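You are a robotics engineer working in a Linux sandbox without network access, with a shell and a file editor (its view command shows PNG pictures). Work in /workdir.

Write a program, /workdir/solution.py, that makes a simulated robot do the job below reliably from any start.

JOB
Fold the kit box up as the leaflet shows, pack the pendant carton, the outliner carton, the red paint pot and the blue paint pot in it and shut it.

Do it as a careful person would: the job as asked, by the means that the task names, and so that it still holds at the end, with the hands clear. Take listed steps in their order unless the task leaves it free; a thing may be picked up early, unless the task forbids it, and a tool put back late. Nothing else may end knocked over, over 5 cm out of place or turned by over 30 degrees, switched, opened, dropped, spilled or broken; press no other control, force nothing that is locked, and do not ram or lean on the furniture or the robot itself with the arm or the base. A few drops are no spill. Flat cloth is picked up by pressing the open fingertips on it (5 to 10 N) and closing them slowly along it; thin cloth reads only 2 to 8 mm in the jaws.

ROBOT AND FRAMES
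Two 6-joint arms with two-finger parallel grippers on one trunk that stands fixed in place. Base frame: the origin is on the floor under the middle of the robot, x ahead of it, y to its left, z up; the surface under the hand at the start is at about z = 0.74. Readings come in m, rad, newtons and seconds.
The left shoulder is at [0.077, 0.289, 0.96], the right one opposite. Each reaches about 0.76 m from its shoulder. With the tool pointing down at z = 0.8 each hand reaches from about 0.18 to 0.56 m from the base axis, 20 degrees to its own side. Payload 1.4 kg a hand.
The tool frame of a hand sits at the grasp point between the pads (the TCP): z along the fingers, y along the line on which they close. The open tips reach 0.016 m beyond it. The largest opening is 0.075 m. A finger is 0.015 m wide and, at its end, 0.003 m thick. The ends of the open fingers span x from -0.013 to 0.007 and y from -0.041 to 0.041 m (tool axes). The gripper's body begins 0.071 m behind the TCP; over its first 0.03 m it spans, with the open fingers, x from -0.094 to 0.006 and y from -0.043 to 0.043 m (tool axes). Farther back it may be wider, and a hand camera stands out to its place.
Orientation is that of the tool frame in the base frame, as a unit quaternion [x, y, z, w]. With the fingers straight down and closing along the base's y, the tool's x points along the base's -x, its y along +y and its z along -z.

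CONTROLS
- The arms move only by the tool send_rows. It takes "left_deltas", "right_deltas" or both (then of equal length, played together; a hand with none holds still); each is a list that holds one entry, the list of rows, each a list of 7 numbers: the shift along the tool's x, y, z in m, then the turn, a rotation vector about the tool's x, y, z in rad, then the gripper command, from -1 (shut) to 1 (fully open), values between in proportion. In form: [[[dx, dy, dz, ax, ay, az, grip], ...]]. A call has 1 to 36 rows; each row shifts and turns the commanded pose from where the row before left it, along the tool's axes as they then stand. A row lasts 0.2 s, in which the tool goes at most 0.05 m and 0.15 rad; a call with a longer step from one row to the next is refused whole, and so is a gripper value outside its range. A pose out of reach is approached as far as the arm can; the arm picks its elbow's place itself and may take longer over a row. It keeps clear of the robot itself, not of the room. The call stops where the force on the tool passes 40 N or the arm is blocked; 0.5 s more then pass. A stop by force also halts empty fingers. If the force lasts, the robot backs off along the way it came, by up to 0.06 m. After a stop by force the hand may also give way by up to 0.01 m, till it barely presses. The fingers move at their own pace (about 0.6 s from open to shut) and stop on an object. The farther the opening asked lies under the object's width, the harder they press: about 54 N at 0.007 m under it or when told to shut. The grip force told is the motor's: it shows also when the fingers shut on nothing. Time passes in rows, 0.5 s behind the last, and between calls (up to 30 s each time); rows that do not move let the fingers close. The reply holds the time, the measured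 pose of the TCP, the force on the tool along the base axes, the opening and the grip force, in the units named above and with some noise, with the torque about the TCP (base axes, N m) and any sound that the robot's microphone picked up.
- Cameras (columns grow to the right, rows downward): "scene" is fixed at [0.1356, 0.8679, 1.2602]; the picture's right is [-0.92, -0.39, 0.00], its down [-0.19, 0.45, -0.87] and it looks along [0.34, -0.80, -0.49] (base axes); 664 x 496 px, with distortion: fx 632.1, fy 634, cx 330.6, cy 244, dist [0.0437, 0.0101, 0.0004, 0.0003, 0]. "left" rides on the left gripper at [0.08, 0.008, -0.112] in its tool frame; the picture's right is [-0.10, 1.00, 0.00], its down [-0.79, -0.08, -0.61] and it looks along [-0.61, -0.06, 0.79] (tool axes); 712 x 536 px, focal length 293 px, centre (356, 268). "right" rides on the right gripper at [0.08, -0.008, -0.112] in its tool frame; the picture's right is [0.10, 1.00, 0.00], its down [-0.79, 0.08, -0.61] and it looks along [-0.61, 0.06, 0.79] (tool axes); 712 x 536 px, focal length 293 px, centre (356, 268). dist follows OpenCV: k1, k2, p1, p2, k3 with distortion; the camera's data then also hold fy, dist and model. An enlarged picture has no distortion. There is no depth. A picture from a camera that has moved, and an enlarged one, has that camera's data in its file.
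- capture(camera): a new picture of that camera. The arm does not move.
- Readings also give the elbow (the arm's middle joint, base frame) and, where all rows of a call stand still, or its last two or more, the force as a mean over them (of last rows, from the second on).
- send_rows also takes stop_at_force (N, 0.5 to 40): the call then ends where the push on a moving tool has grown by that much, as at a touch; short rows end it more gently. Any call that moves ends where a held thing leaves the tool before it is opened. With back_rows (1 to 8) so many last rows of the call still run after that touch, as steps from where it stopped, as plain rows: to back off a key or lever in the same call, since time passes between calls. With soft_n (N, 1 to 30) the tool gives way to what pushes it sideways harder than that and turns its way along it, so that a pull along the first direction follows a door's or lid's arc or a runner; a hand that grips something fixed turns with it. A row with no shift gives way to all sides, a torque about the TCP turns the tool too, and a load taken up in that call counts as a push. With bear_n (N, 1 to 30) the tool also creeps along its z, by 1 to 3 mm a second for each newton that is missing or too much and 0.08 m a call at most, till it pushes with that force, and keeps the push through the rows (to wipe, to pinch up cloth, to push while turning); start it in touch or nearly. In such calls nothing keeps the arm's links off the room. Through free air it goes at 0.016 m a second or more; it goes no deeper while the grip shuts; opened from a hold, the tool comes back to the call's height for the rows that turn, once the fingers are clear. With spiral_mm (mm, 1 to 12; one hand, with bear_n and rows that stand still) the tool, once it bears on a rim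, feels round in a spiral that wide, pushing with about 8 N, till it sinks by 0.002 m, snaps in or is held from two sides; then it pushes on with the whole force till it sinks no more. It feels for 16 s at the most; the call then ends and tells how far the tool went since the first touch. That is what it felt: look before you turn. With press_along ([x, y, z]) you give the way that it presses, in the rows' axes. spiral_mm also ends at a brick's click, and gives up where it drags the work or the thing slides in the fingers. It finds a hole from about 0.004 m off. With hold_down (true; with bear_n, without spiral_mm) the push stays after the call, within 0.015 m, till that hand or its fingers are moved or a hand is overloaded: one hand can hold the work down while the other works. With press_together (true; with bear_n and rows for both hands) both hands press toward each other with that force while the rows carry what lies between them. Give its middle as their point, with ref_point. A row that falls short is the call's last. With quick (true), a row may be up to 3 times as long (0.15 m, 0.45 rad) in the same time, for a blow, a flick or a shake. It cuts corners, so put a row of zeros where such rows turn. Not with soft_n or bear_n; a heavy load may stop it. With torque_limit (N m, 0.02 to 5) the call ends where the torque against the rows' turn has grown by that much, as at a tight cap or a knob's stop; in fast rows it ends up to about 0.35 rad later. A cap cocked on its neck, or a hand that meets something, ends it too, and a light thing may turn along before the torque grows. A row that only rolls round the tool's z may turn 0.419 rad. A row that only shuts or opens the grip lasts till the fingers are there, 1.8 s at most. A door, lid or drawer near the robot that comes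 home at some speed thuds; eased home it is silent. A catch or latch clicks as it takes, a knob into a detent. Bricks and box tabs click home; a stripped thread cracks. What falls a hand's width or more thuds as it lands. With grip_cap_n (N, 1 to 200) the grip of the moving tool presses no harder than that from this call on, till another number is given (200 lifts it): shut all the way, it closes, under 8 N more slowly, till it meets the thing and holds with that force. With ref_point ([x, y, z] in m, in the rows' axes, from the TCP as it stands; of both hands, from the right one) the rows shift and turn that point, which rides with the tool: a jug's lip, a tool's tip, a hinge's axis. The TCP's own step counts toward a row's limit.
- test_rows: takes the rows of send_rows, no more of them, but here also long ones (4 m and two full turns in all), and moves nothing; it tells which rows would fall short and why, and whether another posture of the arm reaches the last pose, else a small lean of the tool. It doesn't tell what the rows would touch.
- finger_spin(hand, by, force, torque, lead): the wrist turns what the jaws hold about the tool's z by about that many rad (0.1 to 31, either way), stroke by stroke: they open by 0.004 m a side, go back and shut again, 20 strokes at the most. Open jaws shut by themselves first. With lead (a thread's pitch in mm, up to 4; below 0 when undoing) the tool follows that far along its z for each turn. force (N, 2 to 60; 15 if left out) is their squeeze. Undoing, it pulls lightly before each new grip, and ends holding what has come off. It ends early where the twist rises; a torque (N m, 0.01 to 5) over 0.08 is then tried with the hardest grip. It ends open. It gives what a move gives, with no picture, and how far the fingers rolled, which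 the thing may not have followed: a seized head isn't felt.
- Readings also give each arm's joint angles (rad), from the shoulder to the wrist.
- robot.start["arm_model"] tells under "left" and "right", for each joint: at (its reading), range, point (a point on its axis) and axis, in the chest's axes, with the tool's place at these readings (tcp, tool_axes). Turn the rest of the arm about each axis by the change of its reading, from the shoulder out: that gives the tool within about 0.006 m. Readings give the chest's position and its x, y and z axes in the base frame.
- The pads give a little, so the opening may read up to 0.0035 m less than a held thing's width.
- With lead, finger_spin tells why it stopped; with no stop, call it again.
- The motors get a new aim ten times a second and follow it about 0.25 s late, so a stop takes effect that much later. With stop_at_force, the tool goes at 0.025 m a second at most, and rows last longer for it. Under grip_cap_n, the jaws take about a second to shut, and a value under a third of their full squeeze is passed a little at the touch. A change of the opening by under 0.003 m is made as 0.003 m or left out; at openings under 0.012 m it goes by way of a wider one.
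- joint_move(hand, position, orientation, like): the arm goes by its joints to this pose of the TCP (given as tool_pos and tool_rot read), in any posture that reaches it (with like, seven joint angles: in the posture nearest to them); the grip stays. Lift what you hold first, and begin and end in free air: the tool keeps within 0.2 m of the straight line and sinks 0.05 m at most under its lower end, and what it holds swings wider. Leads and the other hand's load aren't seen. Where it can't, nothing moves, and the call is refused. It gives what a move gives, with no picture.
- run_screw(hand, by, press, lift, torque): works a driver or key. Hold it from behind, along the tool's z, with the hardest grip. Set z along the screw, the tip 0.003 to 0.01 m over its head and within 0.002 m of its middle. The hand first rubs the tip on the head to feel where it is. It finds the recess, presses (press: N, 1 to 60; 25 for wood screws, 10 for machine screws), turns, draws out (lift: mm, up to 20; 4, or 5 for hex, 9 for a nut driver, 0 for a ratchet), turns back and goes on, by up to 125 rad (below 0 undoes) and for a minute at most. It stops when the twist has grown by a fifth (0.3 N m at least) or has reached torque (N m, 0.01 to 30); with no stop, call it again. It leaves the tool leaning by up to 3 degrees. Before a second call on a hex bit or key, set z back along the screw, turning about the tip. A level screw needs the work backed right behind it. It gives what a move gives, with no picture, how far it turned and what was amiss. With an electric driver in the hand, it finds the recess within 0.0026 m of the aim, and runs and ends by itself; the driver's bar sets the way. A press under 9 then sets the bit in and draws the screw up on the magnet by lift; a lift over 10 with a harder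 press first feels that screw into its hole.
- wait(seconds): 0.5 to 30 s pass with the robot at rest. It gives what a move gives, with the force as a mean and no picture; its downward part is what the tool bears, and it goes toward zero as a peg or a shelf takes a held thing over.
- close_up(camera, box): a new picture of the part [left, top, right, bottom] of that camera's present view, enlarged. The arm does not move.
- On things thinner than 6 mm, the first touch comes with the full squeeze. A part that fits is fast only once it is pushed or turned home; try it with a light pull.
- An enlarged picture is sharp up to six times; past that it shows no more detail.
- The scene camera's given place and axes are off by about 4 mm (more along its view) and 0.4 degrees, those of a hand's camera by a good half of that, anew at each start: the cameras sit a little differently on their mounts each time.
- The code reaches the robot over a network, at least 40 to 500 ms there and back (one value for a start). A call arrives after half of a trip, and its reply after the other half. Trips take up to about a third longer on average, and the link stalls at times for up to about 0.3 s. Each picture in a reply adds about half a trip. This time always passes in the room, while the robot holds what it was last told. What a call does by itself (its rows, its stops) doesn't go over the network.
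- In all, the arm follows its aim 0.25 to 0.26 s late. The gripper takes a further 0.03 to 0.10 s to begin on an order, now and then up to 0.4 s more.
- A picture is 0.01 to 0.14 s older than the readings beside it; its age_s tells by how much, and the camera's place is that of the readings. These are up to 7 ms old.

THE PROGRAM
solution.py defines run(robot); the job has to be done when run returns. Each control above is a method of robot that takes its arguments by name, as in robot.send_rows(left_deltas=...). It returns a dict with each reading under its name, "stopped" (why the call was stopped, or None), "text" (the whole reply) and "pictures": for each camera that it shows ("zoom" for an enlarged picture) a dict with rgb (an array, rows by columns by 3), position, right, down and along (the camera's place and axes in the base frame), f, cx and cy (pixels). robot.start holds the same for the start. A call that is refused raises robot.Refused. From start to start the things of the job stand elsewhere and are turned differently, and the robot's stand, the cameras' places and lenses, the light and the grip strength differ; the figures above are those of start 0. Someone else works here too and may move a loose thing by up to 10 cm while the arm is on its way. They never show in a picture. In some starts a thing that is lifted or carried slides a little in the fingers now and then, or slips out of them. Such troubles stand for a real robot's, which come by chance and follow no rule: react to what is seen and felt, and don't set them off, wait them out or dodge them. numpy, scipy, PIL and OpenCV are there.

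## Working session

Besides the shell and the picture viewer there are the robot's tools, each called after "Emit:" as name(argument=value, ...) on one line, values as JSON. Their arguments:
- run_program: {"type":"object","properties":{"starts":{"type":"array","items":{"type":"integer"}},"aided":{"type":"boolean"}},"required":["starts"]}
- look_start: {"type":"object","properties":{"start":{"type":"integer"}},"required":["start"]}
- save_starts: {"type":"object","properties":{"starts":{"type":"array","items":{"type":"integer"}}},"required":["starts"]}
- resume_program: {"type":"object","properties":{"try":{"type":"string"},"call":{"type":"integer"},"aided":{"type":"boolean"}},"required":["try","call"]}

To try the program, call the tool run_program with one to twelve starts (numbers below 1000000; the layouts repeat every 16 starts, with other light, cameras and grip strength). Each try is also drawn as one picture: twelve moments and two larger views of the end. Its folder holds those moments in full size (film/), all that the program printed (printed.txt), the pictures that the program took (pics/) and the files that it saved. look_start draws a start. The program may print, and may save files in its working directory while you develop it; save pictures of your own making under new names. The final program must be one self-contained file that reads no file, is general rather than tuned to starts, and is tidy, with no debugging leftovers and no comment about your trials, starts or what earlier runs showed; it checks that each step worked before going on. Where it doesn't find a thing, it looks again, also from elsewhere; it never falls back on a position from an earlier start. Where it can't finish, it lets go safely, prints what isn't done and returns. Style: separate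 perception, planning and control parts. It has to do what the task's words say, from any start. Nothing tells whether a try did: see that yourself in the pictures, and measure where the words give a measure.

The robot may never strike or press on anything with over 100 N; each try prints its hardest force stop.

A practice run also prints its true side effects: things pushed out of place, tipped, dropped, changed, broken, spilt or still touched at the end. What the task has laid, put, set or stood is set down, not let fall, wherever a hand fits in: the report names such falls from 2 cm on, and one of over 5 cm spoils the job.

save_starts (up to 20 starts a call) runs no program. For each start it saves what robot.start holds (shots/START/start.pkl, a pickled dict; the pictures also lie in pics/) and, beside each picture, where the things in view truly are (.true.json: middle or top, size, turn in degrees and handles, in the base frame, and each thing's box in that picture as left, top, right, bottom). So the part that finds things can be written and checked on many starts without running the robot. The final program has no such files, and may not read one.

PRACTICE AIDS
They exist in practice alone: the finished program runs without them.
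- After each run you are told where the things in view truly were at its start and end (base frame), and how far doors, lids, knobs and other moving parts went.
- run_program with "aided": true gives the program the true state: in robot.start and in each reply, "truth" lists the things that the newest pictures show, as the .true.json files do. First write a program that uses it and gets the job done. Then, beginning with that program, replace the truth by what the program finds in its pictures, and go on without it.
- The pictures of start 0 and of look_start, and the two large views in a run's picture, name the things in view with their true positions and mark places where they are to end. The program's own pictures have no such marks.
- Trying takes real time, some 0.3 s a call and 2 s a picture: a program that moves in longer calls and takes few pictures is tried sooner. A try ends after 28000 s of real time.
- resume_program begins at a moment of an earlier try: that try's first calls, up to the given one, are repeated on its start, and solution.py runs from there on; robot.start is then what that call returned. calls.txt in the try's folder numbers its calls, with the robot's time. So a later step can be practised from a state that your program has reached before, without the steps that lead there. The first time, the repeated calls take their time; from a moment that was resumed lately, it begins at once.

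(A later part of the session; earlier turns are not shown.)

```bash
cd /workdir; ls; wc -l src/*.py dev/*.py; cat mk.sh; cat t/p7.py; cat t/s1.py
```

```text
bak
dev
dry.py
lg.sh
mk.sh
mont.py
ortho.py
pics
runs
shots
sim.py
solution.py
src
start0
t
v.sh
    93 src/a_geometry.py
   364 src/b_models.py
   523 src/c_perception.py
   702 src/d_planning.py
   669 src/e_control.py
   223 src/f_job.py
   143 dev/aid.py
     2 dev/ana.py
    13 dev/e1.py
     8 dev/e10.py
    23 dev/e11.py
    13 dev/e12.py
     6 dev/e13.py
    17 dev/e14.py
    38 dev/e15.py
    38 dev/e16.py
    21 dev/e17.py
    12 dev/e18.py
    20 dev/e19.py
    15 dev/e2.py
    18 dev/e20.py
    55 dev/e21.py
     6 dev/e22.py
    19 dev/e23.py
    16 dev/e24.py
    23 dev/e3.py
    14 dev/e4.py
    20 dev/e5.py
    20 dev/e6.py
    34 dev/e7.py
    14 dev/e8.py
    14 dev/e9.py
    32 dev/kin.py
    82 dev/lib0.py
   150 dev/lib1.py
    93 dev/model.py
    23 dev/x1.py
  3576 total
#!/bin/bash
# mk.sh 'python overrides' [run task] : build a dev solution.py; with run+task, embed that state for resume_program
cd /workdir; cat src/[a-f]_*.py dev/aid.py > solution.py
python3 - "$2" "$3" >> solution.py <<'E'
import sys,pickle,base64,glob
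if sys.argv[1]:
    d=glob.glob(f'/workdir/runs/{sys.argv[1]}*')[0];D=pickle.load(open(d+'/data.pkl','rb'));k=[k for k in D['marks'] if sys.argv[2] in k][0];S={**D['marks'][k],'start':D['start']}
    print("STATE=__import__('pickle').loads(__import__('base64').b64decode(%r))"%base64.b64encode(pickle.dumps(S)))
    print('resume',d.split('/')[-1],k,'call',S['n'],file=sys.stderr)
E
echo "$1" >> solution.py; python3 -c "import ast;ast.parse(open('solution.py').read())"
from s1 import *
T={'side+':80,'side-':80,'back ear+':90,'back ear-':90,'front ear+':88,'front ear-':88}
for pl in((372,125,14),(372,40,12),(372,40,0)):
  for st in({'front':38,'inner':48},{'front':52,'top':20,'inner':72}):
    p=plan_latch(A,room_of(box(*pl,T|st)));print(pl,st,p.roll.hand,'%.2f %.2f'%(p.roll.score,p.score))
L=T|LATCHED|{'wing+':94,'wing-':94,'flap':68}
for pl in((372,15,0),(380,10,0),(372,40,12)):
  for b in(0,20):
    p=plan_lift_lid(A,room_of(box(*pl,L|{'back':b})));print(pl,b,p.hand,'%.2f'%p.score)
  for b in(16,24,36,45):
    p=plan_shut(A,room_of(box(*pl,L|{'back':b})));print(pl,b,'%.2f %.2f'%(p.over.score,p.tuck.score))
  R=room_of(box(*pl,L|{'back':35}))
  for it,(x,y) in zip(ITEMS,((390,-300),(270,-280),(330,-240),(480,-300))):
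    it=replace(it,origin=vec(x,y,740),yaw=20);R.items[it.name]=it
  for it in list(R.items.values()):
    p=plan_packing(A,R,it);print('  ',it.name,p.hand,'%.2f'%p.score,desc(p.goal(p.item).R),desc(p.goal(p.target).R));R.items[it.name]=p.target
import sys;sys.path.insert(0,'/workdir')
from sim import *
from multiprocessing import Pool
G=load();globals().update({k:v for k,v in G.items() if k[0]!='_' and k not in('load','run')})
st=pickle.load(open('/workdir/shots/9/start.pkl','rb'));A={h:Arm(h,st) for h in HANDS}
def box(x,y,yaw,ang): return Box(turn(Z,yaw),vec(x,y,740)).folded(ang)
def f(c):
    name,x,y,yaw=c
    return plan_ear(A,Room(box(x,y,yaw,{'side+':78,'side-':78,'inner':46})),name).score
def desc(R):
    z=-R[:,2];L=exp_rot(np.cross(Z,z)/max(np.linalg.norm(np.cross(Z,z)),1e-9)*np.arccos(np.clip(z[2],-1,1)));Y0=L.T@R@DOWN.T
    return '(%.0f %.0f,%.0f)'%(np.degrees(np.arctan2(Y0[1,0],Y0[0,0])),*np.degrees(np.arcsin(z[:2])))
if __name__=='__main__':
  for x in (360,400):
    for name in('front ear-','front ear+','back ear-','back ear+'):
        t=time.time();B=box(x,37,0,{'side+':78,'side-':78,'inner':46});p=plan_ear(A,Room(B),name)
        print(x,name,p.hand,'%.2f'%p.score,'%.1fs'%(time.time()-t),*[desc(g.R) for g in p.path],'hold',B.local(p.holder.p),desc(p.holder.R))
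def why(arm,room,path,ignore=(),others=None):
    out=[]
    for g in path:
        q=arm.true_joints(g.p-g.R@g.tip,g.R);mg=np.nan_to_num(np.minimum(q-arm.limits[0],arm.limits[1]-q),nan=-9)
        if mg.min()<.1: out.append('far' if mg.min()<-8 else 'q%d:%.2f'%(mg.argmin()+1,mg.min()));continue
        m,r=arm.spheres(q,g.grip or 0);m=m[FINGER_ENDS:];r=r[FINGER_ENDS:]
        c={'table':m[:,2]-740,'side':SIDE_LIMIT-abs(m[:,1]),'beam':np.maximum(m[:,0]-BEAM_FRONT,m[:,2]-BEAM_TOP)+10}
        if room.box is not None: c|={n:room.box.distance(m,[k for k in PANELS if k!=n]) for n in PANELS if n not in ignore}
        if others is not None: c['other']=sphere_distance(m,others)
        k=min(c,key=lambda k:(c[k]-r).min());v=(c[k]-r).min();out.append('.' if v>10 else '%s#%d:%.0f'%(k,(c[k]-r).argmin()+FINGER_ENDS,v))
    return ' '.join(out)
def spy_paths():
    orig=G['plan_push']
    def pp(arms,room,paths,costs,places,ignore,*a):
        for h in HANDS:
            for p in paths[1::2]+paths[2::5]: print(h[0],desc(p[0].R),why(arms[h],room,p,ignore)[:200])
        return orig(arms,room,paths,costs,places,ignore,*a)
    G['plan_push']=pp
def room_of(B,corner=(200,-550),yaw=0): return Room(B,table=Table(vec(*corner,740),yaw))
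```

```bash
cd /workdir; cat src/a_geometry.py src/b_models.py
```

```text
"""Fold a mailer box from its flat blank, pack four things in it and shut it.

Lengths are in millimetres, forces in newtons, joint angles in radians, all other angles in degrees.
The parts: geometry, models (box, arm), perception, planning, control, and the job itself.
"""
import itertools
import re
from contextlib import suppress
from dataclasses import dataclass, field, replace
from functools import cached_property, partial

import cv2
import numpy as np
from scipy.spatial.transform import Rotation

# ======================================================================================
# Geometry
# ======================================================================================

X, Y, Z = np.eye(3)
DOWN = np.diag([-1.0, 1.0, -1.0])  # fingers down, closing along y


class Trouble(Exception):
    """A step of the job could not be done."""


def vec(*values):
    return np.array(values, float)


def unit(v):
    return v / np.linalg.norm(v, axis=-1, keepdims=True)


def sind(degrees):
    return np.sin(np.radians(degrees))


def cosd(degrees):
    return np.cos(np.radians(degrees))


def wrapped(degrees):
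    return (degrees + 180) % 360 - 180


def exp_rot(v):
    """Rotation matrices of rotation vectors, for any leading shape."""
    v = np.asarray(v, float)
    return Rotation.from_rotvec(v.reshape(-1, 3)).as_matrix().reshape(v.shape + (3,))


def log_rot(R):
    return Rotation.from_matrix(R.reshape(-1, 3, 3)).as_rotvec().reshape(R.shape[:-1])


def turn(axis, degrees):
    return exp_rot(np.radians(np.asarray(degrees, float))[..., None] * axis)


def apply(R, v):
    return np.einsum("...ij,...j->...i", R, v)


def transposed(R):
    return np.swapaxes(R, -1, -2)


def tool_turn(yaw, lean_x=0.0, lean_y=0.0):
    """The tool pointing down, turned by yaw, its upper end leaning toward +x and +y."""
    return exp_rot(np.radians([-lean_y, lean_x, 0.0])) @ turn(Z, yaw) @ DOWN


def inside_polygon(polygon, points):
    a = np.asarray(polygon, float)
    b = np.roll(a, -1, 0)
    x, y = points[:, :1], points[:, 1:2]
    with np.errstate(divide="ignore", invalid="ignore"):
        crossing = (b[:, 0] - a[:, 0]) * (y - a[:, 1]) / (b[:, 1] - a[:, 1]) + a[:, 0]
    return (((a[:, 1] > y) != (b[:, 1] > y)) & (x < crossing)).sum(1) % 2 == 1


def block_points(xs, ys, zs):
    return np.array(list(itertools.product(xs, ys, zs)), float)


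def block_distance(points, low, high):
    """Signed distance of points from an axis-aligned block."""
    out = np.maximum(low - points, points - high)
    return np.linalg.norm(np.maximum(out, 0), axis=-1) + np.minimum(out.max(-1), 0)


# ======================================================================================
# Model of the box
# ======================================================================================
# Box frame: origin on the table under the middle of the base, y toward the lid, z up.

CARD = 3.0  # thickness
TABLE = 740.0  # the arms' errors are reckoned so that the table is at this height


@dataclass
class Panel:
    parent: str
    pivot: tuple  # a point of its crease, in the flat blank
    axis: tuple  # direction of its crease
    outline: list


def mirrored(outline):
    return [(-x, y) for x, y in outline[::-1]]


def make_panels():
    def whole(half):
        return half + mirrored(half)

    panels = {
        "base": Panel("", (0, 0), (1, 0), whole([(76.5, -81.5), (76.5, 81.5)])),
        "front": Panel("base", (0, -81.5), (-1, 0), whole([(77.5, -134.5), (77.5, -81.5)])),
        "top": Panel("front", (0, -134.5), (-1, 0), whole([(73.5, -141.3), (73.5, -134.5)])),
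        "inner": Panel("top", (0, -141.3), (-1, 0),
                       whole([(24, -191), (25.5, -194), (58, -194), (59.5, -191), (70.5, -191), (73.5, -141.3)])),
        "back": Panel("base", (0, 81.5), (1, 0), whole([(76.5, 81.5), (76.5, 134.5)])),
        "lid": Panel("back", (0, 134.5), (1, 0), whole([(72.3, 134.5), (72.3, 288)])),
        "flap": Panel("lid", (0, 288), (1, 0), whole([(67, 288), (56, 331)])),
    }
    side = [(76.5, -78.2), (129.5, -78.2), (129.5, 78.2), (76.5, 78.2)]
    ear = [(79.7, 78.2), (127.7, 78.2), (127.7, 119), (118, 137), (79.7, 137)]
    wing = [(72, 138.5), (81, 140), (90, 146), (99, 156), (108, 170), (117, 189), (117, 262), (72, 279)]
    for sign, mark, placed in ((1, "+", list), (-1, "-", mirrored)):
        panels["side" + mark] = Panel("base", (76.5 * sign, 0), (0, -sign), placed(side))
        panels["back ear" + mark] = Panel("side" + mark, (0, 78.2), (1, 0), placed(ear))
        panels["front ear" + mark] = Panel("side" + mark, (0, -78.2), (-1, 0),
                                           placed([(x, -y) for x, y in ear[::-1]]))
        panels["wing" + mark] = Panel("lid", (72 * sign, 0), (0, -sign), placed(wing))
    return panels


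PANELS = make_panels()
CREASES = list(PANELS)[1:]
GRID = block_points(np.arange(-128, 130, 8), np.arange(-190, 332, 8), (0,))
FACES = {name: GRID[inside_polygon(panel.outline, GRID)] for name, panel in PANELS.items()}
PIVOTS, AXES = (np.array([vec(*getattr(PANELS[name], key), 0) for name in CREASES]) for key in ("pivot", "axis"))


def family(name):
    """A panel and all that hang on it."""
    return [name] + [n for child, panel in PANELS.items() if panel.parent == name for n in family(child)]


ROLLED = {"front": 90, "top": 56, "inner": 120, "side+": 89, "side-": 89, "front ear+": 90, "front ear-": 90}
LATCHED = ROLLED | {"top": 79, "inner": 101}


def rest_angle(folded_to):
    """The angle that a crease springs back to after it was held for a while."""
    return 0.6 * folded_to


@dataclass
class Box:
    R: np.ndarray
    origin: np.ndarray
    angles: dict = field(default_factory=lambda: dict.fromkeys(PANELS, 0.0))

    def at(self, x, y, z):
        return self.origin + self.R @ vec(x, y, z)

    def local(self, points):
        return (points - self.origin) @ self.R

    def folded(self, angles):
        return replace(self, angles={**self.angles, **angles})

    @property
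    def yaw(self):
        return np.degrees(np.arctan2(self.R[1, 0], self.R[0, 0]))

    @property
    def latched(self):
        return self.angles["front"] > 80 and self.angles["top"] > 70

    def moved(self, x, y, yaw):
        return replace(self, R=turn(Z, yaw), origin=vec(x, y, self.origin[2]))

    def toward(self, other, share, turn_share=None):
        """The box on its way to the place of another."""
        x, y, _ = self.origin + share * (other.origin - self.origin)
        return self.moved(x, y, self.yaw + (share if turn_share is None else turn_share) * wrapped(other.yaw - self.yaw))

    def apart(self, other):
        """About how far its parts are from those of another."""
        return np.linalg.norm(other.origin - self.origin) + 2.5 * abs(wrapped(other.yaw - self.yaw))

    def frames(self):
        """For each panel, the map (R, t) from the flat blank's mid-plane to the room."""
        frames = {"base": (self.R, self.at(0, 0, CARD / 2))}
        for name, fold, pivot in zip(CREASES, turn(AXES, [self.angles[name] for name in CREASES]), PIVOTS):
            R, t = frames[PANELS[name].parent]
            frames[name] = (R @ fold, R @ (pivot - fold @ pivot) + t)
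        return frames

    def middle(self, name):
        R, t = self.frames()[name]
        return R @ vec(*np.mean(PANELS[name].outline, 0), 0) + t

    def cloud(self):
        """Points all over the card."""
        return np.vstack([FACES[name] @ R.T + t for name, (R, t) in self.frames().items()])

    def hinges(self):
        """A point of each crease, and the direction of each."""
        R, t = (np.array(each)[1:] for each in zip(*self.frames().values()))
        return apply(R, PIVOTS) + t, apply(R, AXES)

    def crease(self, name):
        """A point of a panel's crease, its direction, the way out of the parent, the parent's normal."""
        panel = PANELS[name]
        R, t = self.frames()[panel.parent]
        axis, normal = R @ vec(*panel.axis, 0), R[:, 2]
        return R @ vec(*panel.pivot, 0) + t, axis, np.cross(normal, axis), normal

    def distance(self, points, ignore=()):
        """Distance of points from the panels that are off the table."""
        nearest = np.full(points.shape[:-1], 999.0)
        for name, (R, t) in self.frames().items():
            outline = np.array(PANELS[name].outline, float)
            if name not in ignore and self.local(outline @ R[:, :2].T + t)[:, 2].max() > 2 * CARD:
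                low, high = vec(*outline.min(0), -CARD / 2), vec(*outline.max(0), CARD / 2)
                nearest = np.minimum(nearest, block_distance((points - t) @ R, low, high))
        return nearest


# ======================================================================================
# Models of the other things
# ======================================================================================

@dataclass
class Placed:
    """Something that stands on a level surface."""
    origin: np.ndarray = None
    yaw: float = 0.0

    def at(self, x, y, z):
        return self.origin + turn(Z, self.yaw) @ vec(x, y, z)

    def local(self, points):
        return (points - self.origin) @ turn(Z, self.yaw)


class Table(Placed):
    """Its near right corner; x runs along the wall, y along the near edge."""

    def support(self, points):
        """How far points are from the edges; negative beyond them."""
        return self.local(points)[..., :2].min(-1)

    def wall_distance(self, points):
        return self.local(points)[..., 1]


class Leaflet(Placed):
    """The middle of its bottom edge; it leans back toward its x."""
    WIDTH, DEPTH, HEIGHT = 420.0, 180.0, 265.0

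    def distance(self, points):
        x, y, z = np.moveaxis(self.local(points), -1, 0)
        before = (self.DEPTH * z - self.HEIGHT * x) / np.hypot(self.DEPTH, self.HEIGHT)
        return np.hypot(np.maximum(np.maximum(before, z - self.HEIGHT), 0), np.maximum(np.abs(y) - self.WIDTH / 2 - 15, 0))


@dataclass
class Item(Placed):
    """A thing to pack: a carton with a white label, or a pot with a coloured lid."""
    name: str = ""
    size: tuple = ()
    colour: str = None  # of the lid, or of the stripe beside the label
    label: float = 0.0  # its width; a pot has none

    def corners(self):
        length, width, height = self.size
        return np.array([self.at(*corner) for corner in block_points((-length / 2, length / 2), (-width / 2, width / 2), (0, height))])

    def distance(self, points):
        local, (length, width, height) = self.local(points), self.size
        if not self.label:
            local = np.stack([np.linalg.norm(local[..., :2], axis=-1), 0 * local[..., 1], local[..., 2]], -1)
        return block_distance(local, vec(-length / 2, -width / 2, 0), vec(length / 2, width / 2, height))


ITEMS = [Item(name="pendant carton", size=(52, 52, 20), colour="green", label=39),
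         Item(name="outliner carton", size=(85, 28, 20), label=21),
         Item(name="red paint pot", size=(39, 39, 24), colour="red"),
         Item(name="blue paint pot", size=(39, 39, 24), colour="blue")]


# ======================================================================================
# Model of an arm
# ======================================================================================

HANDS = ("left", "right")
MOVING_JOINTS = [0, 1, 3, 4, 5, 6]  # the third of the seven readings never changes
STIFFNESS = vec(80, 80, 80, 10, 10, 10) * 1e3  # N mm / rad
DEAD_BAND = vec(0.007, 0.018, 0.013, 0.012, 0.011, 0.013)  # lag that the joints' friction causes
GIVE = vec(0.8, 0.8, 0.9, 7, 7, 5) * 1e-6  # rad / N mm that the motors do not read
MAX_OPENING = 75.0
TIP = vec(0, 0, 15.5)  # end of the shut fingers in the tool frame


def fingertip(side, opening, edge=0.0):
    """End of the pad of one finger (side +1 or -1) in the tool frame."""
    return TIP + vec(edge, side * opening / 2, 0)


def hand_spheres(opening):
    """Spheres (x, y, z, radius) in the tool frame that stand for the hand, the fingers' ends first."""
    spheres = []
    for height, thickness, back, count in ((1, 3, -6, 2), (12, 4.5, -17, 3), (25, 6, -30, 4), (42, 12, -50, 5),
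                                           (58, 19, -70, 5), (70, 23, -85, 5)):
        radius = thickness / 2
        for x, side in itertools.product(np.linspace(6 - radius, back, count), (1, -1)):
            spheres.append((x, side * (opening / 2 + radius), TIP[2] - height, radius))
    spheres += [(x, y, -84, 20) for x in (-78, -44, -10) for y in (-26, 0, 26)]
    spheres += [(x, side * (opening / 2 + 10), -86, 16) for x in (-80, -8) for side in (1, -1)]
    spheres += [(-44, 0, z, 34) for z in (-115, -145, -178)] + [(-82, 0, -108, 20)]
    spheres += [(x, 0, -120, 12) for x in (10, 32, 54)] + [(86, 0, -114, 25)]
    return np.array(spheres)


FINGER_ENDS = 10  # so many of the first spheres may touch the work


class Arm:
    """Kinematics in closed form, with this arm's own errors as far as they have been measured."""

    MOUNT, SHOULDER, UPPER, FOREARM, WRIST = vec(60, -300, 960), 20.0, 264.0, vec(-60, 245), 74.0
    TOOL = vec(44, 0, 166.3)
    ZERO_TURN = np.array([[1.0, 0, 0], [0, 0, 1], [0, -1, 0]])
    # The errors: lasting and posture-bound offsets of the joints, shift and droop of the mount,
    # shift and turn of the camera on the hand.
    LASTING, LOCAL, SHIFT, DROOP, LENS, LENS_TURN = (slice(a, b) for a, b in zip((0, 6, 12, 15, 16, 19), (6, 12, 15, 16, 19, 22)))
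    ERROR_SPREAD = np.r_[np.radians([0.6, 0.8, 0.8, 2.5, 2.5, 2.5] + [0.22] * 6), [25] * 3, 0.012, [2.5] * 3, [0.005] * 3]

    def __init__(self, name, start):
        self.name = name
        self.mirror = vec(1, -1 if name == "left" else 1, 1)
        model = start["arm_model"][name]
        self.limits = np.array(model["range"])[MOVING_JOINTS].T
        self.limits[0, 2] = 0.45  # keeps the elbow bent
        self.start_joints = np.array(model["at"])[MOVING_JOINTS]
        self.errors = np.zeros(len(self.ERROR_SPREAD))
        p, R = self.pose(self.start_joints)
        picture = start["pictures"][name]
        self.lens = R.T @ (np.array(picture["position"]) * 1e3 - p)
        self.lens_turn = R.T @ camera_axes(picture)
        self.focal, self.centre = picture["f"], vec(picture["cx"], picture["cy"])

    def chain(self, q):
        """Axes of the joints, a point on each, and the tool's pose, as the motors read them."""
        q = np.asarray(q, float)
        R = exp_rot(q[..., :1] * Z)
        at = self.MOUNT + 0 * q[..., :3]
        axes, points = [R[..., 2]], [at]
        links = (self.SHOULDER * X, self.UPPER * Z, self.FOREARM[0] * X + self.FOREARM[1] * Z, self.WRIST * Z, 0 * X)
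        for joint, (axis, link) in enumerate(zip((Y, Y, Y, X, Y), links), 1):
            at = at + R @ link
            axes.append(R @ axis)
            points.append(at)
            R = R @ exp_rot(q[..., joint, None] * axis)
        R = R @ self.ZERO_TURN
        m = self.mirror
        return (np.stack(axes, -2) * m * m[1], np.stack(points, -2) * m, (at + R @ self.TOOL) * m,
                R * np.outer(m, m))

    def pose(self, q):
        return self.chain(q)[2:]

    def joints(self, p, R):
        """Joint readings for a pose of the tool; nan where it is too far."""
        R = R * np.outer(self.mirror, self.mirror)
        wrist = p * self.mirror - R @ self.TOOL - self.MOUNT
        q1 = np.arctan2(wrist[..., 1], wrist[..., 0])
        Q = exp_rot(-q1[..., None] * Z) @ R @ self.ZERO_TURN.T
        q5 = np.arccos(np.clip(Q[..., 1, 1], -1, 1))
        q6 = np.arctan2(Q[..., 1, 0], -Q[..., 1, 2])
        pitch = np.arctan2(Q[..., 0, 1], Q[..., 2, 1]) % (2 * np.pi)
        out = np.hypot(wrist[..., 0], wrist[..., 1]) - self.SHOULDER - self.WRIST * np.sin(pitch)
        up = wrist[..., 2] - self.WRIST * np.cos(pitch)
        forearm = np.linalg.norm(self.FOREARM)
        with np.errstate(invalid="ignore"):
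            bend = np.arccos((out ** 2 + up ** 2 - self.UPPER ** 2 - forearm ** 2) / (2 * self.UPPER * forearm))
        q2 = np.arctan2(out, up) - np.arctan2(forearm * np.sin(bend), self.UPPER + forearm * np.cos(bend))
        q3 = bend - np.arctan2(*self.FOREARM)
        return np.stack([q1, q2, q3, pitch - q2 - q3, q5, q6], -1)

    def torques(self, q, force, point):
        """Joint torques with which a point of the tool exerts a force."""
        axes, points, p, R = self.chain(q)
        arms = (p + apply(R, point))[..., None, :] - points
        return (axes * np.cross(arms, np.asarray(force)[..., None, :])).sum(-1)

    def dead_band(self, q):
        """The lag from friction, which grows with the load on shoulder and elbow."""
        points = self.chain(q)[1]
        stretch = np.clip((np.linalg.norm((points[4] - points[0])[:2]) - 350) / 130, -1, 1)
        return DEAD_BAND * (1 + stretch * vec(0, 0.45, 0.3, 0, 0, 0))

    def misreading(self, q, errors):
        return errors[..., self.LASTING] + errors[..., self.LOCAL] + GIVE * self.torques(q, -14.0 * Z, vec(-44, 0, -100))

    def mounting(self, errors):
        """The turn and the shift that take the arm from where it is told to stand to where it stands."""
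        droop, mount = exp_rot(errors[..., self.DROOP] * Y), self.MOUNT * self.mirror
        return droop, mount - droop @ mount + errors[..., self.SHIFT]

    def true_pose(self, q, errors=None):
        errors = self.errors if errors is None else errors
        (p, R), (droop, shift) = self.pose(q + self.misreading(q, errors)), self.mounting(errors)
        return apply(droop, p) + shift, droop @ R

    def true_joints(self, p, R):
        """Joint readings at which the tool truly has this pose."""
        droop, shift = self.mounting(self.errors)
        true = self.joints((p - shift) @ droop, droop.T @ R)
        return true - self.misreading(np.nan_to_num(true) - self.errors[self.LASTING], self.errors)

    def lens_pose(self, errors):
        """The camera in the tool frame."""
        return self.lens + errors[..., self.LENS], exp_rot(errors[..., self.LENS_TURN]) @ self.lens_turn

    def camera_pose(self, q, errors=None):
        errors = self.errors if errors is None else errors
        (p, R), (lens, lens_turn) = self.true_pose(q, errors), self.lens_pose(errors)
        return p + apply(R, lens), R @ lens_turn

    def margin(self, q):
        """Distance from the nearest joint limit; negative beyond it."""
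        return np.nan_to_num(np.minimum(q - self.limits[0], self.limits[1] - q), nan=-9.0).min(-1)

    def spheres(self, q, opening):
        """Middles and radii of the spheres that stand for hand and arm."""
        axes, points, p, R = self.chain(np.nan_to_num(q) + self.errors[self.LASTING])
        hand = hand_spheres(opening)
        middles = [p[..., None, :] + hand[:, :3] @ transposed(R)]
        elbow, wrist = points[..., 2:3, :], points[..., 3:4, :]
        middles.append(points[..., 4:5, :] - 62 * self.mirror[1] * axes[..., 4:5, :])
        middles.append(wrist + (elbow - wrist) * np.linspace(0, 1, 5)[:, None])
        droop, shift = self.mounting(self.errors)
        return np.concatenate(middles, -2) @ droop.T + shift, np.r_[hand[:, 3], 42, 42, 40, 40, 40, 44]


def camera_axes(picture):
    return Rotation.from_matrix(np.array([picture["right"], picture["down"], picture["along"]]).T).as_matrix()
```

```bash
cd /workdir; sed -n 1,360p src/d_planning.py
```

```text
# ======================================================================================
# Planning
# ======================================================================================

@dataclass
class Goal:
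    """Where a point of the tool is to go. What is None stays as it is."""
    p: np.ndarray = None
    R: np.ndarray = None
    tip: np.ndarray = None
    grip: float = None
    force: np.ndarray = field(default_factory=lambda: np.zeros(3))
    speed: float = 25.0  # mm a row
    dwell: float = 0.0  # seconds; a crease that is held for a while springs back less


@dataclass
class Room:
    """What is known of the things around the robot."""
    box: Box = None
    items: dict = field(default_factory=dict)
    table: Table = None
    leaflet: Leaflet = None
    floor: float = TABLE
    caution: float = 0.0  # more room that the hands leave to the robot itself, after it refused a move
    attempt: int = 0  # at the present step

    def whims(self, count):
        """Random costs, so that a step that went wrong is tried in another way."""
        return np.random.default_rng(self.attempt).uniform(0, 0.12 * min(self.attempt, 3), count)

    def scenery_distance(self, points):
        nearest = np.full(points.shape[:-1], 999.0)
        if self.table is not None:
            nearest = self.table.wall_distance(points)
        return nearest if self.leaflet is None else np.minimum(nearest, self.leaflet.distance(points) - 8)

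    def clearance(self, middles, radii, ignore=(), others=None, working=True):
        """Least gap between spheres and the room. While working, the fingers' ends may touch table and box."""
        gap = middles[..., 2] - self.floor
        if self.box is not None:
            gap = np.minimum(gap, self.box.distance(middles, ignore))
        if working:
            gap[..., :FINGER_ENDS] = 999.0
        gap = np.minimum(gap, np.maximum(middles[..., 0] - BEAM_FRONT, middles[..., 2] - BEAM_TOP) + 5 - self.caution)
        gap = np.minimum(gap, self.scenery_distance(middles))
        for name, item in self.items.items():
            if name not in ignore:
                gap = np.minimum(gap, item.distance(middles))
        if others is not None:
            gap = np.minimum(gap, sphere_distance(middles, others) - self.caution)
        return (gap - radii).min(-1)

    def footing(self, box):
        """How far the box is from standing badly: too near the wall or the leaflet, or too far over the edge."""
        base = np.array([box.at(x, y, 0) for x, y in PANELS["base"].outline])
        return min(self.scenery_distance(box.cloud()).min() - 20, self.table.support(base).min() + 15)

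    def supported(self, places):
        """Those places (x, y) of the box that can be pressed on."""
        points = np.array([self.box.at(x, y, CARD) for x, y in places])
        return points[self.table.support(points) > 8]


def sphere_distance(points, spheres):
    flat = points.reshape(-1, 3).astype(np.float32) - 500
    middles = spheres[:, :3].astype(np.float32) - 500
    nearest = np.empty(len(flat))
    for i in range(0, len(flat), 4000):
        part = flat[i:i + 4000]
        squared = (part ** 2).sum(1)[:, None] + (middles ** 2).sum(1) - 2 * part @ middles.T
        nearest[i:i + 4000] = (np.sqrt(np.maximum(squared, 0)) - spheres[:, 3]).min(1)
    return nearest.reshape(points.shape[:-1])


def ease(arm, room, p, R, tip, opening, force=None, room_for=12.0, **around):
    """How freely an arm takes poses: 1 with room to spare, below 0 where it cannot."""
    q = arm.true_joints(p - apply(R, tip), R)
    margin = arm.margin(q)
    reached = margin > 0
    score = np.minimum(margin / 0.2, 1.0)
    if reached.any():
        middles, radii = arm.spheres(q[reached], opening)
        gap = room.clearance(middles, radii, **around)
        if force is not None:
            pressing = q[reached] + arm.torques(q[reached], force, np.broadcast_to(tip, q.shape[:-1] + (3,))[reached]) / STIFFNESS
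            middles = arm.spheres(pressing, opening)[0]
            beam = np.maximum(middles[..., 0] - BEAM_FRONT, middles[..., 2] - BEAM_TOP) - radii
            gap = np.minimum(gap, np.minimum(beam.min(-1) - 6 - room.caution, arm.margin(pressing) * 100))
            bent = pressing - q[reached]  # the robot stops when a joint is too far behind
            gap = np.minimum(gap, (0.42 - np.hypot(bent[:, 1:4].sum(1), bent[:, 4])) * 120)
            gap = np.minimum(gap, (150 - np.linalg.norm(arm.pose(pressing)[0] - arm.pose(q[reached])[0], axis=1)) / 2)
        score[reached] = np.minimum(score[reached], gap / room_for)
    return score


def plan_route(arm, room, start, end, opening, margin=30.0, **around):
    """Joint angles through which the arm gets from start to end in free air."""
    def gaps(a, b, count):
        q = a[..., None, :] + (b - a)[..., None, :] * np.linspace(0, 1, count)[:, None]
        return room.clearance(*arm.spheres(q, opening), working=False, **around)

    ends = gaps(start, end, 2)
    wanted = np.minimum(margin, np.minimum(ends[0] - 2 + np.arange(24) * 4.0, ends[1] - 2 + np.arange(24)[::-1] * 4.0))
    if (gaps(start, end, 24) >= wanted).all():
        return [end]
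    random = np.random.default_rng(0)
    vias = start + (end - start) * random.uniform(0, 1, (150, 1))
    vias += random.normal(0, 1, (150, 6)) * vec(0.3, 0.3, 0.3, 0.3, 0.3, 0.4) * random.uniform(0.3, 1.5, (150, 1))
    vias = vias[arm.margin(vias) > 0.1]
    along = np.concatenate([gaps(start + 0 * vias, vias, 12), gaps(vias, end + 0 * vias, 12)], 1)
    length = np.linalg.norm(vias - start, axis=1) + np.linalg.norm(vias - end, axis=1)
    shortfall = np.maximum(wanted - along, 0).max(1)
    return [vias[np.argmin(shortfall + 3 * length)], end]


def plan_view(arms, room, tracker, target, wanted, opening, others, avoided=()):
    """The hand and the joint angles from which a picture of the target tells most about the wanted parts
    of the tracker's state. Cameras are kept away from the avoided places."""
    turns, options = downward_turns(30, (-24, 0, 24))[0], []
    for hand, arm in arms.items():
        eyes = target - 280 * turns @ arm.lens_turn @ unit(vec(0, -0.4, 1))
        p = eyes - turns @ arm.lens
        free = free_pixels(Camera(arm.lens, arm.lens_turn, arm.focal, arm.centre), hand_hulls(opening))
        easy = ease(arm, room, p, turns, 0 * X, opening, working=False, others=others[hand], room_for=30.0)
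        for eye, q in zip(eyes[easy > 0.7], arm.true_joints(p, turns)[easy > 0.7]):
            cost = 20 * sum(np.linalg.norm(eye - place) < 100 for place in avoided)
            options.append((cost + tracker.foresee(hand, q, free, wanted), hand, q))
    if not options:
        raise Trouble("no hand can get a view of the box")
    return min(options, key=lambda option: option[0])[1:]


# --- Folding a panel that lies on the table, with one hand -----------------------------

@dataclass
class Fold:
    """How a panel is taken. An inset is the way from its crease to the finger that stands on its parent."""
    name: str
    depth: float  # from its crease to its edge
    places: tuple  # along the crease
    first_inset: float
    far_inset: float  # once the panel is half up
    last: float  # the farthest that it is to be folded
    spare: float = 0.0  # by which the jaws shut farther for that
    squeeze: float = 8.5  # and how hard
    SLACK = 8.0  # between the free finger and the edge

    def span(self, angle, inset):
        return inset + self.depth * cosd(angle)

    def narrowest(self, roll, inset):
        """The opening of the rolled jaws at which they have folded the panel as far as it is to go."""
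        return inset * cosd(roll) + self.depth * cosd(self.last - roll)

    def inset(self, angle):
        return min(self.first_inset if angle < 8 else self.far_inset, MAX_OPENING - self.SLACK - self.span(angle, 0))

    def foot(self, box, place, inset):
        pivot, _, out, _ = box.crease(self.name)
        return pivot + CARD / 2 * Z + place * box.R[:, :2] @ np.abs(PANELS[self.name].axis) - inset * unit(out * (1, 1, 0))


@dataclass
class Lever:
    """One finger stands on the parent panel; the other takes the panel's edge, and the hand rolls."""
    hand: str
    fold: Fold
    place: float
    foot: np.ndarray  # where that finger stands
    axis: np.ndarray
    out: np.ndarray
    side: int  # the finger that stands
    lean: float  # along the crease
    press: float = 23.0  # holds the blank on the table
    most: float = 0.0  # largest roll
    score: float = -np.inf

    def turn(self, roll):
        y = -self.side * self.out
        upright = np.stack([np.cross(y, -Z), y, -Z], 1)
        return turn(self.axis, roll) @ turn(self.out, self.lean) @ upright

    def tip(self, opening):
        return fingertip(self.side, opening, -6.0 * np.sign(round(self.turn(0)[2, 0], 2)))


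ROLLS = {42: 0.0, 36: 0.1, 30: 0.3, 25: 0.6}  # and their costs


def plan_lever(arms, room, fold, others):
    """The best way to lever a panel up."""
    angle = room.box.angles[fold.name]
    axis, out = (unit(each * (1, 1, 0)) for each in room.box.crease(fold.name)[1:3])
    feet = {place: fold.foot(room.box, place, (fold.inset(angle) + fold.far_inset) / 2) for place in fold.places}
    span = MAX_OPENING if angle < 8 else 0  # a flat panel is taken from the table
    feet = {place: foot for place, foot in feet.items() if room.table.support(np.array([foot, foot + span * out])).min() > 12}
    leans = np.arange(-3, 4) * (4 if angle < 8 else 10)  # a leaning pad gets no hold on a flat panel's edge
    best = Lever("", fold, 0, None, axis, out, 0, 0)
    for hand, arm in arms.items() if feet else ():
        levers = [Lever(hand, fold, place, feet[place], axis, out, side, lean)
                  for place, side, lean in itertools.product(feet, (1, -1), leans)]

        def score(roll, opening, height=0.0):
            return ease(arm, room, np.array([lever.foot + height * Z for lever in levers]),
                        np.array([lever.turn(roll) for lever in levers]),
                        np.array([lever.tip(opening) for lever in levers]), opening,
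                        None if height else -Lever.press * Z, ignore=family(fold.name), others=others[hand])

        flat = np.minimum(score(-4, MAX_OPENING), score(-4, MAX_OPENING, 45))
        costs = 0.2 * np.abs([lever.lean for lever in levers]) / leans[-1] + room.whims(len(levers))
        for roll, cost in ROLLS.items():
            total = np.minimum(flat, np.minimum(score(roll, 62), score(roll, 20)))
            total = np.where(total > 0.3, total + 0.3 - cost - costs, total - 9)
            if total.max() > best.score:
                best = replace(levers[total.argmax()], most=roll, score=total.max())
    return best


# --- Folding with two hands: one holds the blank down, the other pushes ------------------

HOLD = 26.0
STANDOFF = 45.0


@dataclass
class Push:
    hand: str
    path: list  # goals; their forces are the expected ones
    holder: Goal
    score: float


def rate_paths(arm, room, paths, **around):
    """For paths of equal length, the ease of the hardest pose of each."""
    score = np.ones(len(paths))
    for goals in zip(*paths):
        alive = np.flatnonzero(score > 0)
        if len(alive):
            p, R, tip = (np.array([getattr(goals[i], key) for i in alive]) for key in ("p", "R", "tip"))
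            score[alive] = np.minimum(score[alive], ease(arm, room, p, R, tip, goals[0].grip, **around))
    return score


def swept_spheres(arm, path):
    return np.concatenate([np.column_stack(arm.spheres(arm.true_joints(goal.p - goal.R @ goal.tip, goal.R), goal.grip))
                           for goal in path])


def downward_turns(yaw_step=30, leans=(-35, -18, 0, 18, 35)):
    """Orientations of a tool that points down, and how far each leans."""
    grid = [(yaw, x, y) for yaw in range(-150, 151, yaw_step) for x in leans for y in leans if np.hypot(x, y) < 40]
    return np.array([tool_turn(*each) for each in grid]), np.array([np.hypot(x, y) for _, x, y in grid])


def lowest_tip(R):
    """The corner of the shut fingers that meets a level surface."""
    return TIP - 6.0 * np.clip(R[..., 2, :1] / 0.05, -1, 1) * X


def plan_hold(arm, room, places, turns_and_leans=None, force=HOLD):
    """The ways in which a hand can press on one of the places. Gives a function that chooses among them."""
    turns, leans = turns_and_leans or downward_turns()
    feet, R = np.repeat(places, len(turns), 0), np.tile(turns, (len(places), 1, 1))
    costs = 0.004 * np.tile(leans, len(places)) + 0.02 * np.repeat(np.arange(len(places)), len(turns))
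    scores = np.minimum(ease(arm, room, feet, R, lowest_tip(R), 0, -force * Z),
                        ease(arm, room, feet + STANDOFF * Z, R, lowest_tip(R), 0))
    order = np.argsort(costs - scores)[:min(250, (scores > 0.2).sum())]
    q = arm.true_joints(feet - apply(R, lowest_tip(R)), R)[order]
    commanded = q + arm.torques(q, -force * Z, TIP) / STIFFNESS  # the robot keeps these poses apart, too
    middles, radii = arm.spheres(np.stack([q, commanded], 1), 0)

    def best(other_spheres, limit):
        if not len(order):
            return Goal(), -np.inf
        gap = ((sphere_distance(middles, other_spheres) - radii).min(-1) + (0, 14)).min(-1)
        total = np.minimum(np.minimum(scores[order], limit), (gap - 5 - room.caution) / 25) - costs[order]
        i = order[total.argmax()]
        return Goal(feet[i], R[i], lowest_tip(R[i])), total.max()

    return best


def plan_push(arms, room, paths, costs, places, ignore):
    """Chooses the pushing hand, one of the paths, and where and how the other hand holds."""
    best, costs = Push("", [], Goal(), -np.inf), costs + room.whims(len(costs)) / 2
    for hand, other in (HANDS, HANDS[::-1]):
        pushing = rate_paths(arms[hand], room, paths, ignore=ignore)
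        if pushing.max() < 0.2:
            continue
        hold = plan_hold(arms[other], room, places)
        for i in np.argsort(costs - pushing)[:8]:
            if pushing[i] > 0:
                holder, score = hold(swept_spheres(arms[hand], paths[i]), pushing[i])
                if score - costs[i] > best.score:
                    best = Push(hand, paths[i], holder, score - costs[i])
    return best


def overhang(turns, direction, height):
    """How far the shut fingers, at a height over their tips, are ahead of them in a level direction."""
    def ahead(up):
        half, back = np.interp(up, (0, 25, 48, 72), (3, 6, 14, 23)), -7 - up * 0.93
        return (way @ np.array([(x, y, TIP[2] - up) for x in (6, back) for y in (half, -half)]).T).max(1)

    way = transposed(turns) @ direction
    return ahead(height) - ahead(0)


@dataclass
class Stroke:
    """A goal for the shut fingertips, with what their shafts should keep to."""
    goal: Goal
    facing: np.ndarray = None  # level direction in which the card stands
    edge: float = 0.0  # height of the card's edge over the tips
    allowed: float = 0.0  # overhang that does no harm
    weight: float = 0.01  # cost of each mm more


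def cheapest_chain(costs, steps):
    """One column of costs for each row, such that the costs and the steps between them are least."""
    total, links = costs[0], []
    for row in costs[1:]:
        options = total[:, None] + steps
        links.append(options.argmin(0))
        total = options.min(0) + row
    chain = [total.argmin()]
    for link in links[::-1]:
        chain.append(link[chain[-1]])
    return chain[::-1]


def plan_strokes(arms, room, strokes, places, ignore):
    """Chooses the pushing hand, its orientation at each stroke, and where and how the other hand holds."""
    turns, leans = downward_turns(15, (-30, -20, -10, 0, 10, 20, 30))
    quaternions = Rotation.from_matrix(turns).as_quat()
    apart = np.degrees(2 * np.arccos(np.clip(np.abs(quaternions @ quaternions.T), 0, 1)))
    yaw = np.repeat(np.arange(-150, 151, 15), len(turns) // 21)
    steps = np.where((apart < 35) & (np.abs(yaw - yaw[:, None]) < 50), 0.004 * apart + 0.03 * (apart > 1), np.inf)
    points, costs = [], []
    for stroke in strokes:
        over = 0 * leans if stroke.facing is None else overhang(turns, stroke.facing, stroke.edge)
        points.append(stroke.goal.p - np.maximum(over, 0)[:, None] * (0 * X if stroke.facing is None else stroke.facing))
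        costs.append(0.002 * leans + stroke.weight * np.maximum(over - stroke.allowed, 0) * (stroke.facing is not None))
    points, costs, rows = np.array(points), np.array(costs) + room.whims(len(turns)) / 3, np.arange(len(strokes))
    best = Push("", [], Goal(), -np.inf)
    for hand, other in (HANDS, HANDS[::-1]):
        free = np.array([ease(arms[hand], room, p, turns, TIP, 0, ignore=ignore) for p in points])
        if free.max(1).min() < 0.2:
            continue
        hold, eased = plan_hold(arms[other], room, places), free
        for _ in range(2):
            chain = cheapest_chain(costs + 1.5 * (1 - eased) ** 2 + 9 * (eased < 0.15), steps)
            path = [replace(stroke.goal, p=p[j], R=turns[j], tip=TIP, grip=0.0)
                    for stroke, p, j in zip(strokes, points, chain)]
            if free[rows, chain].min() < 0:
                break
            holder, score = hold(swept_spheres(arms[hand], path), free[rows, chain].min())
            score -= costs[rows, chain].max()
            if score > best.score:
```

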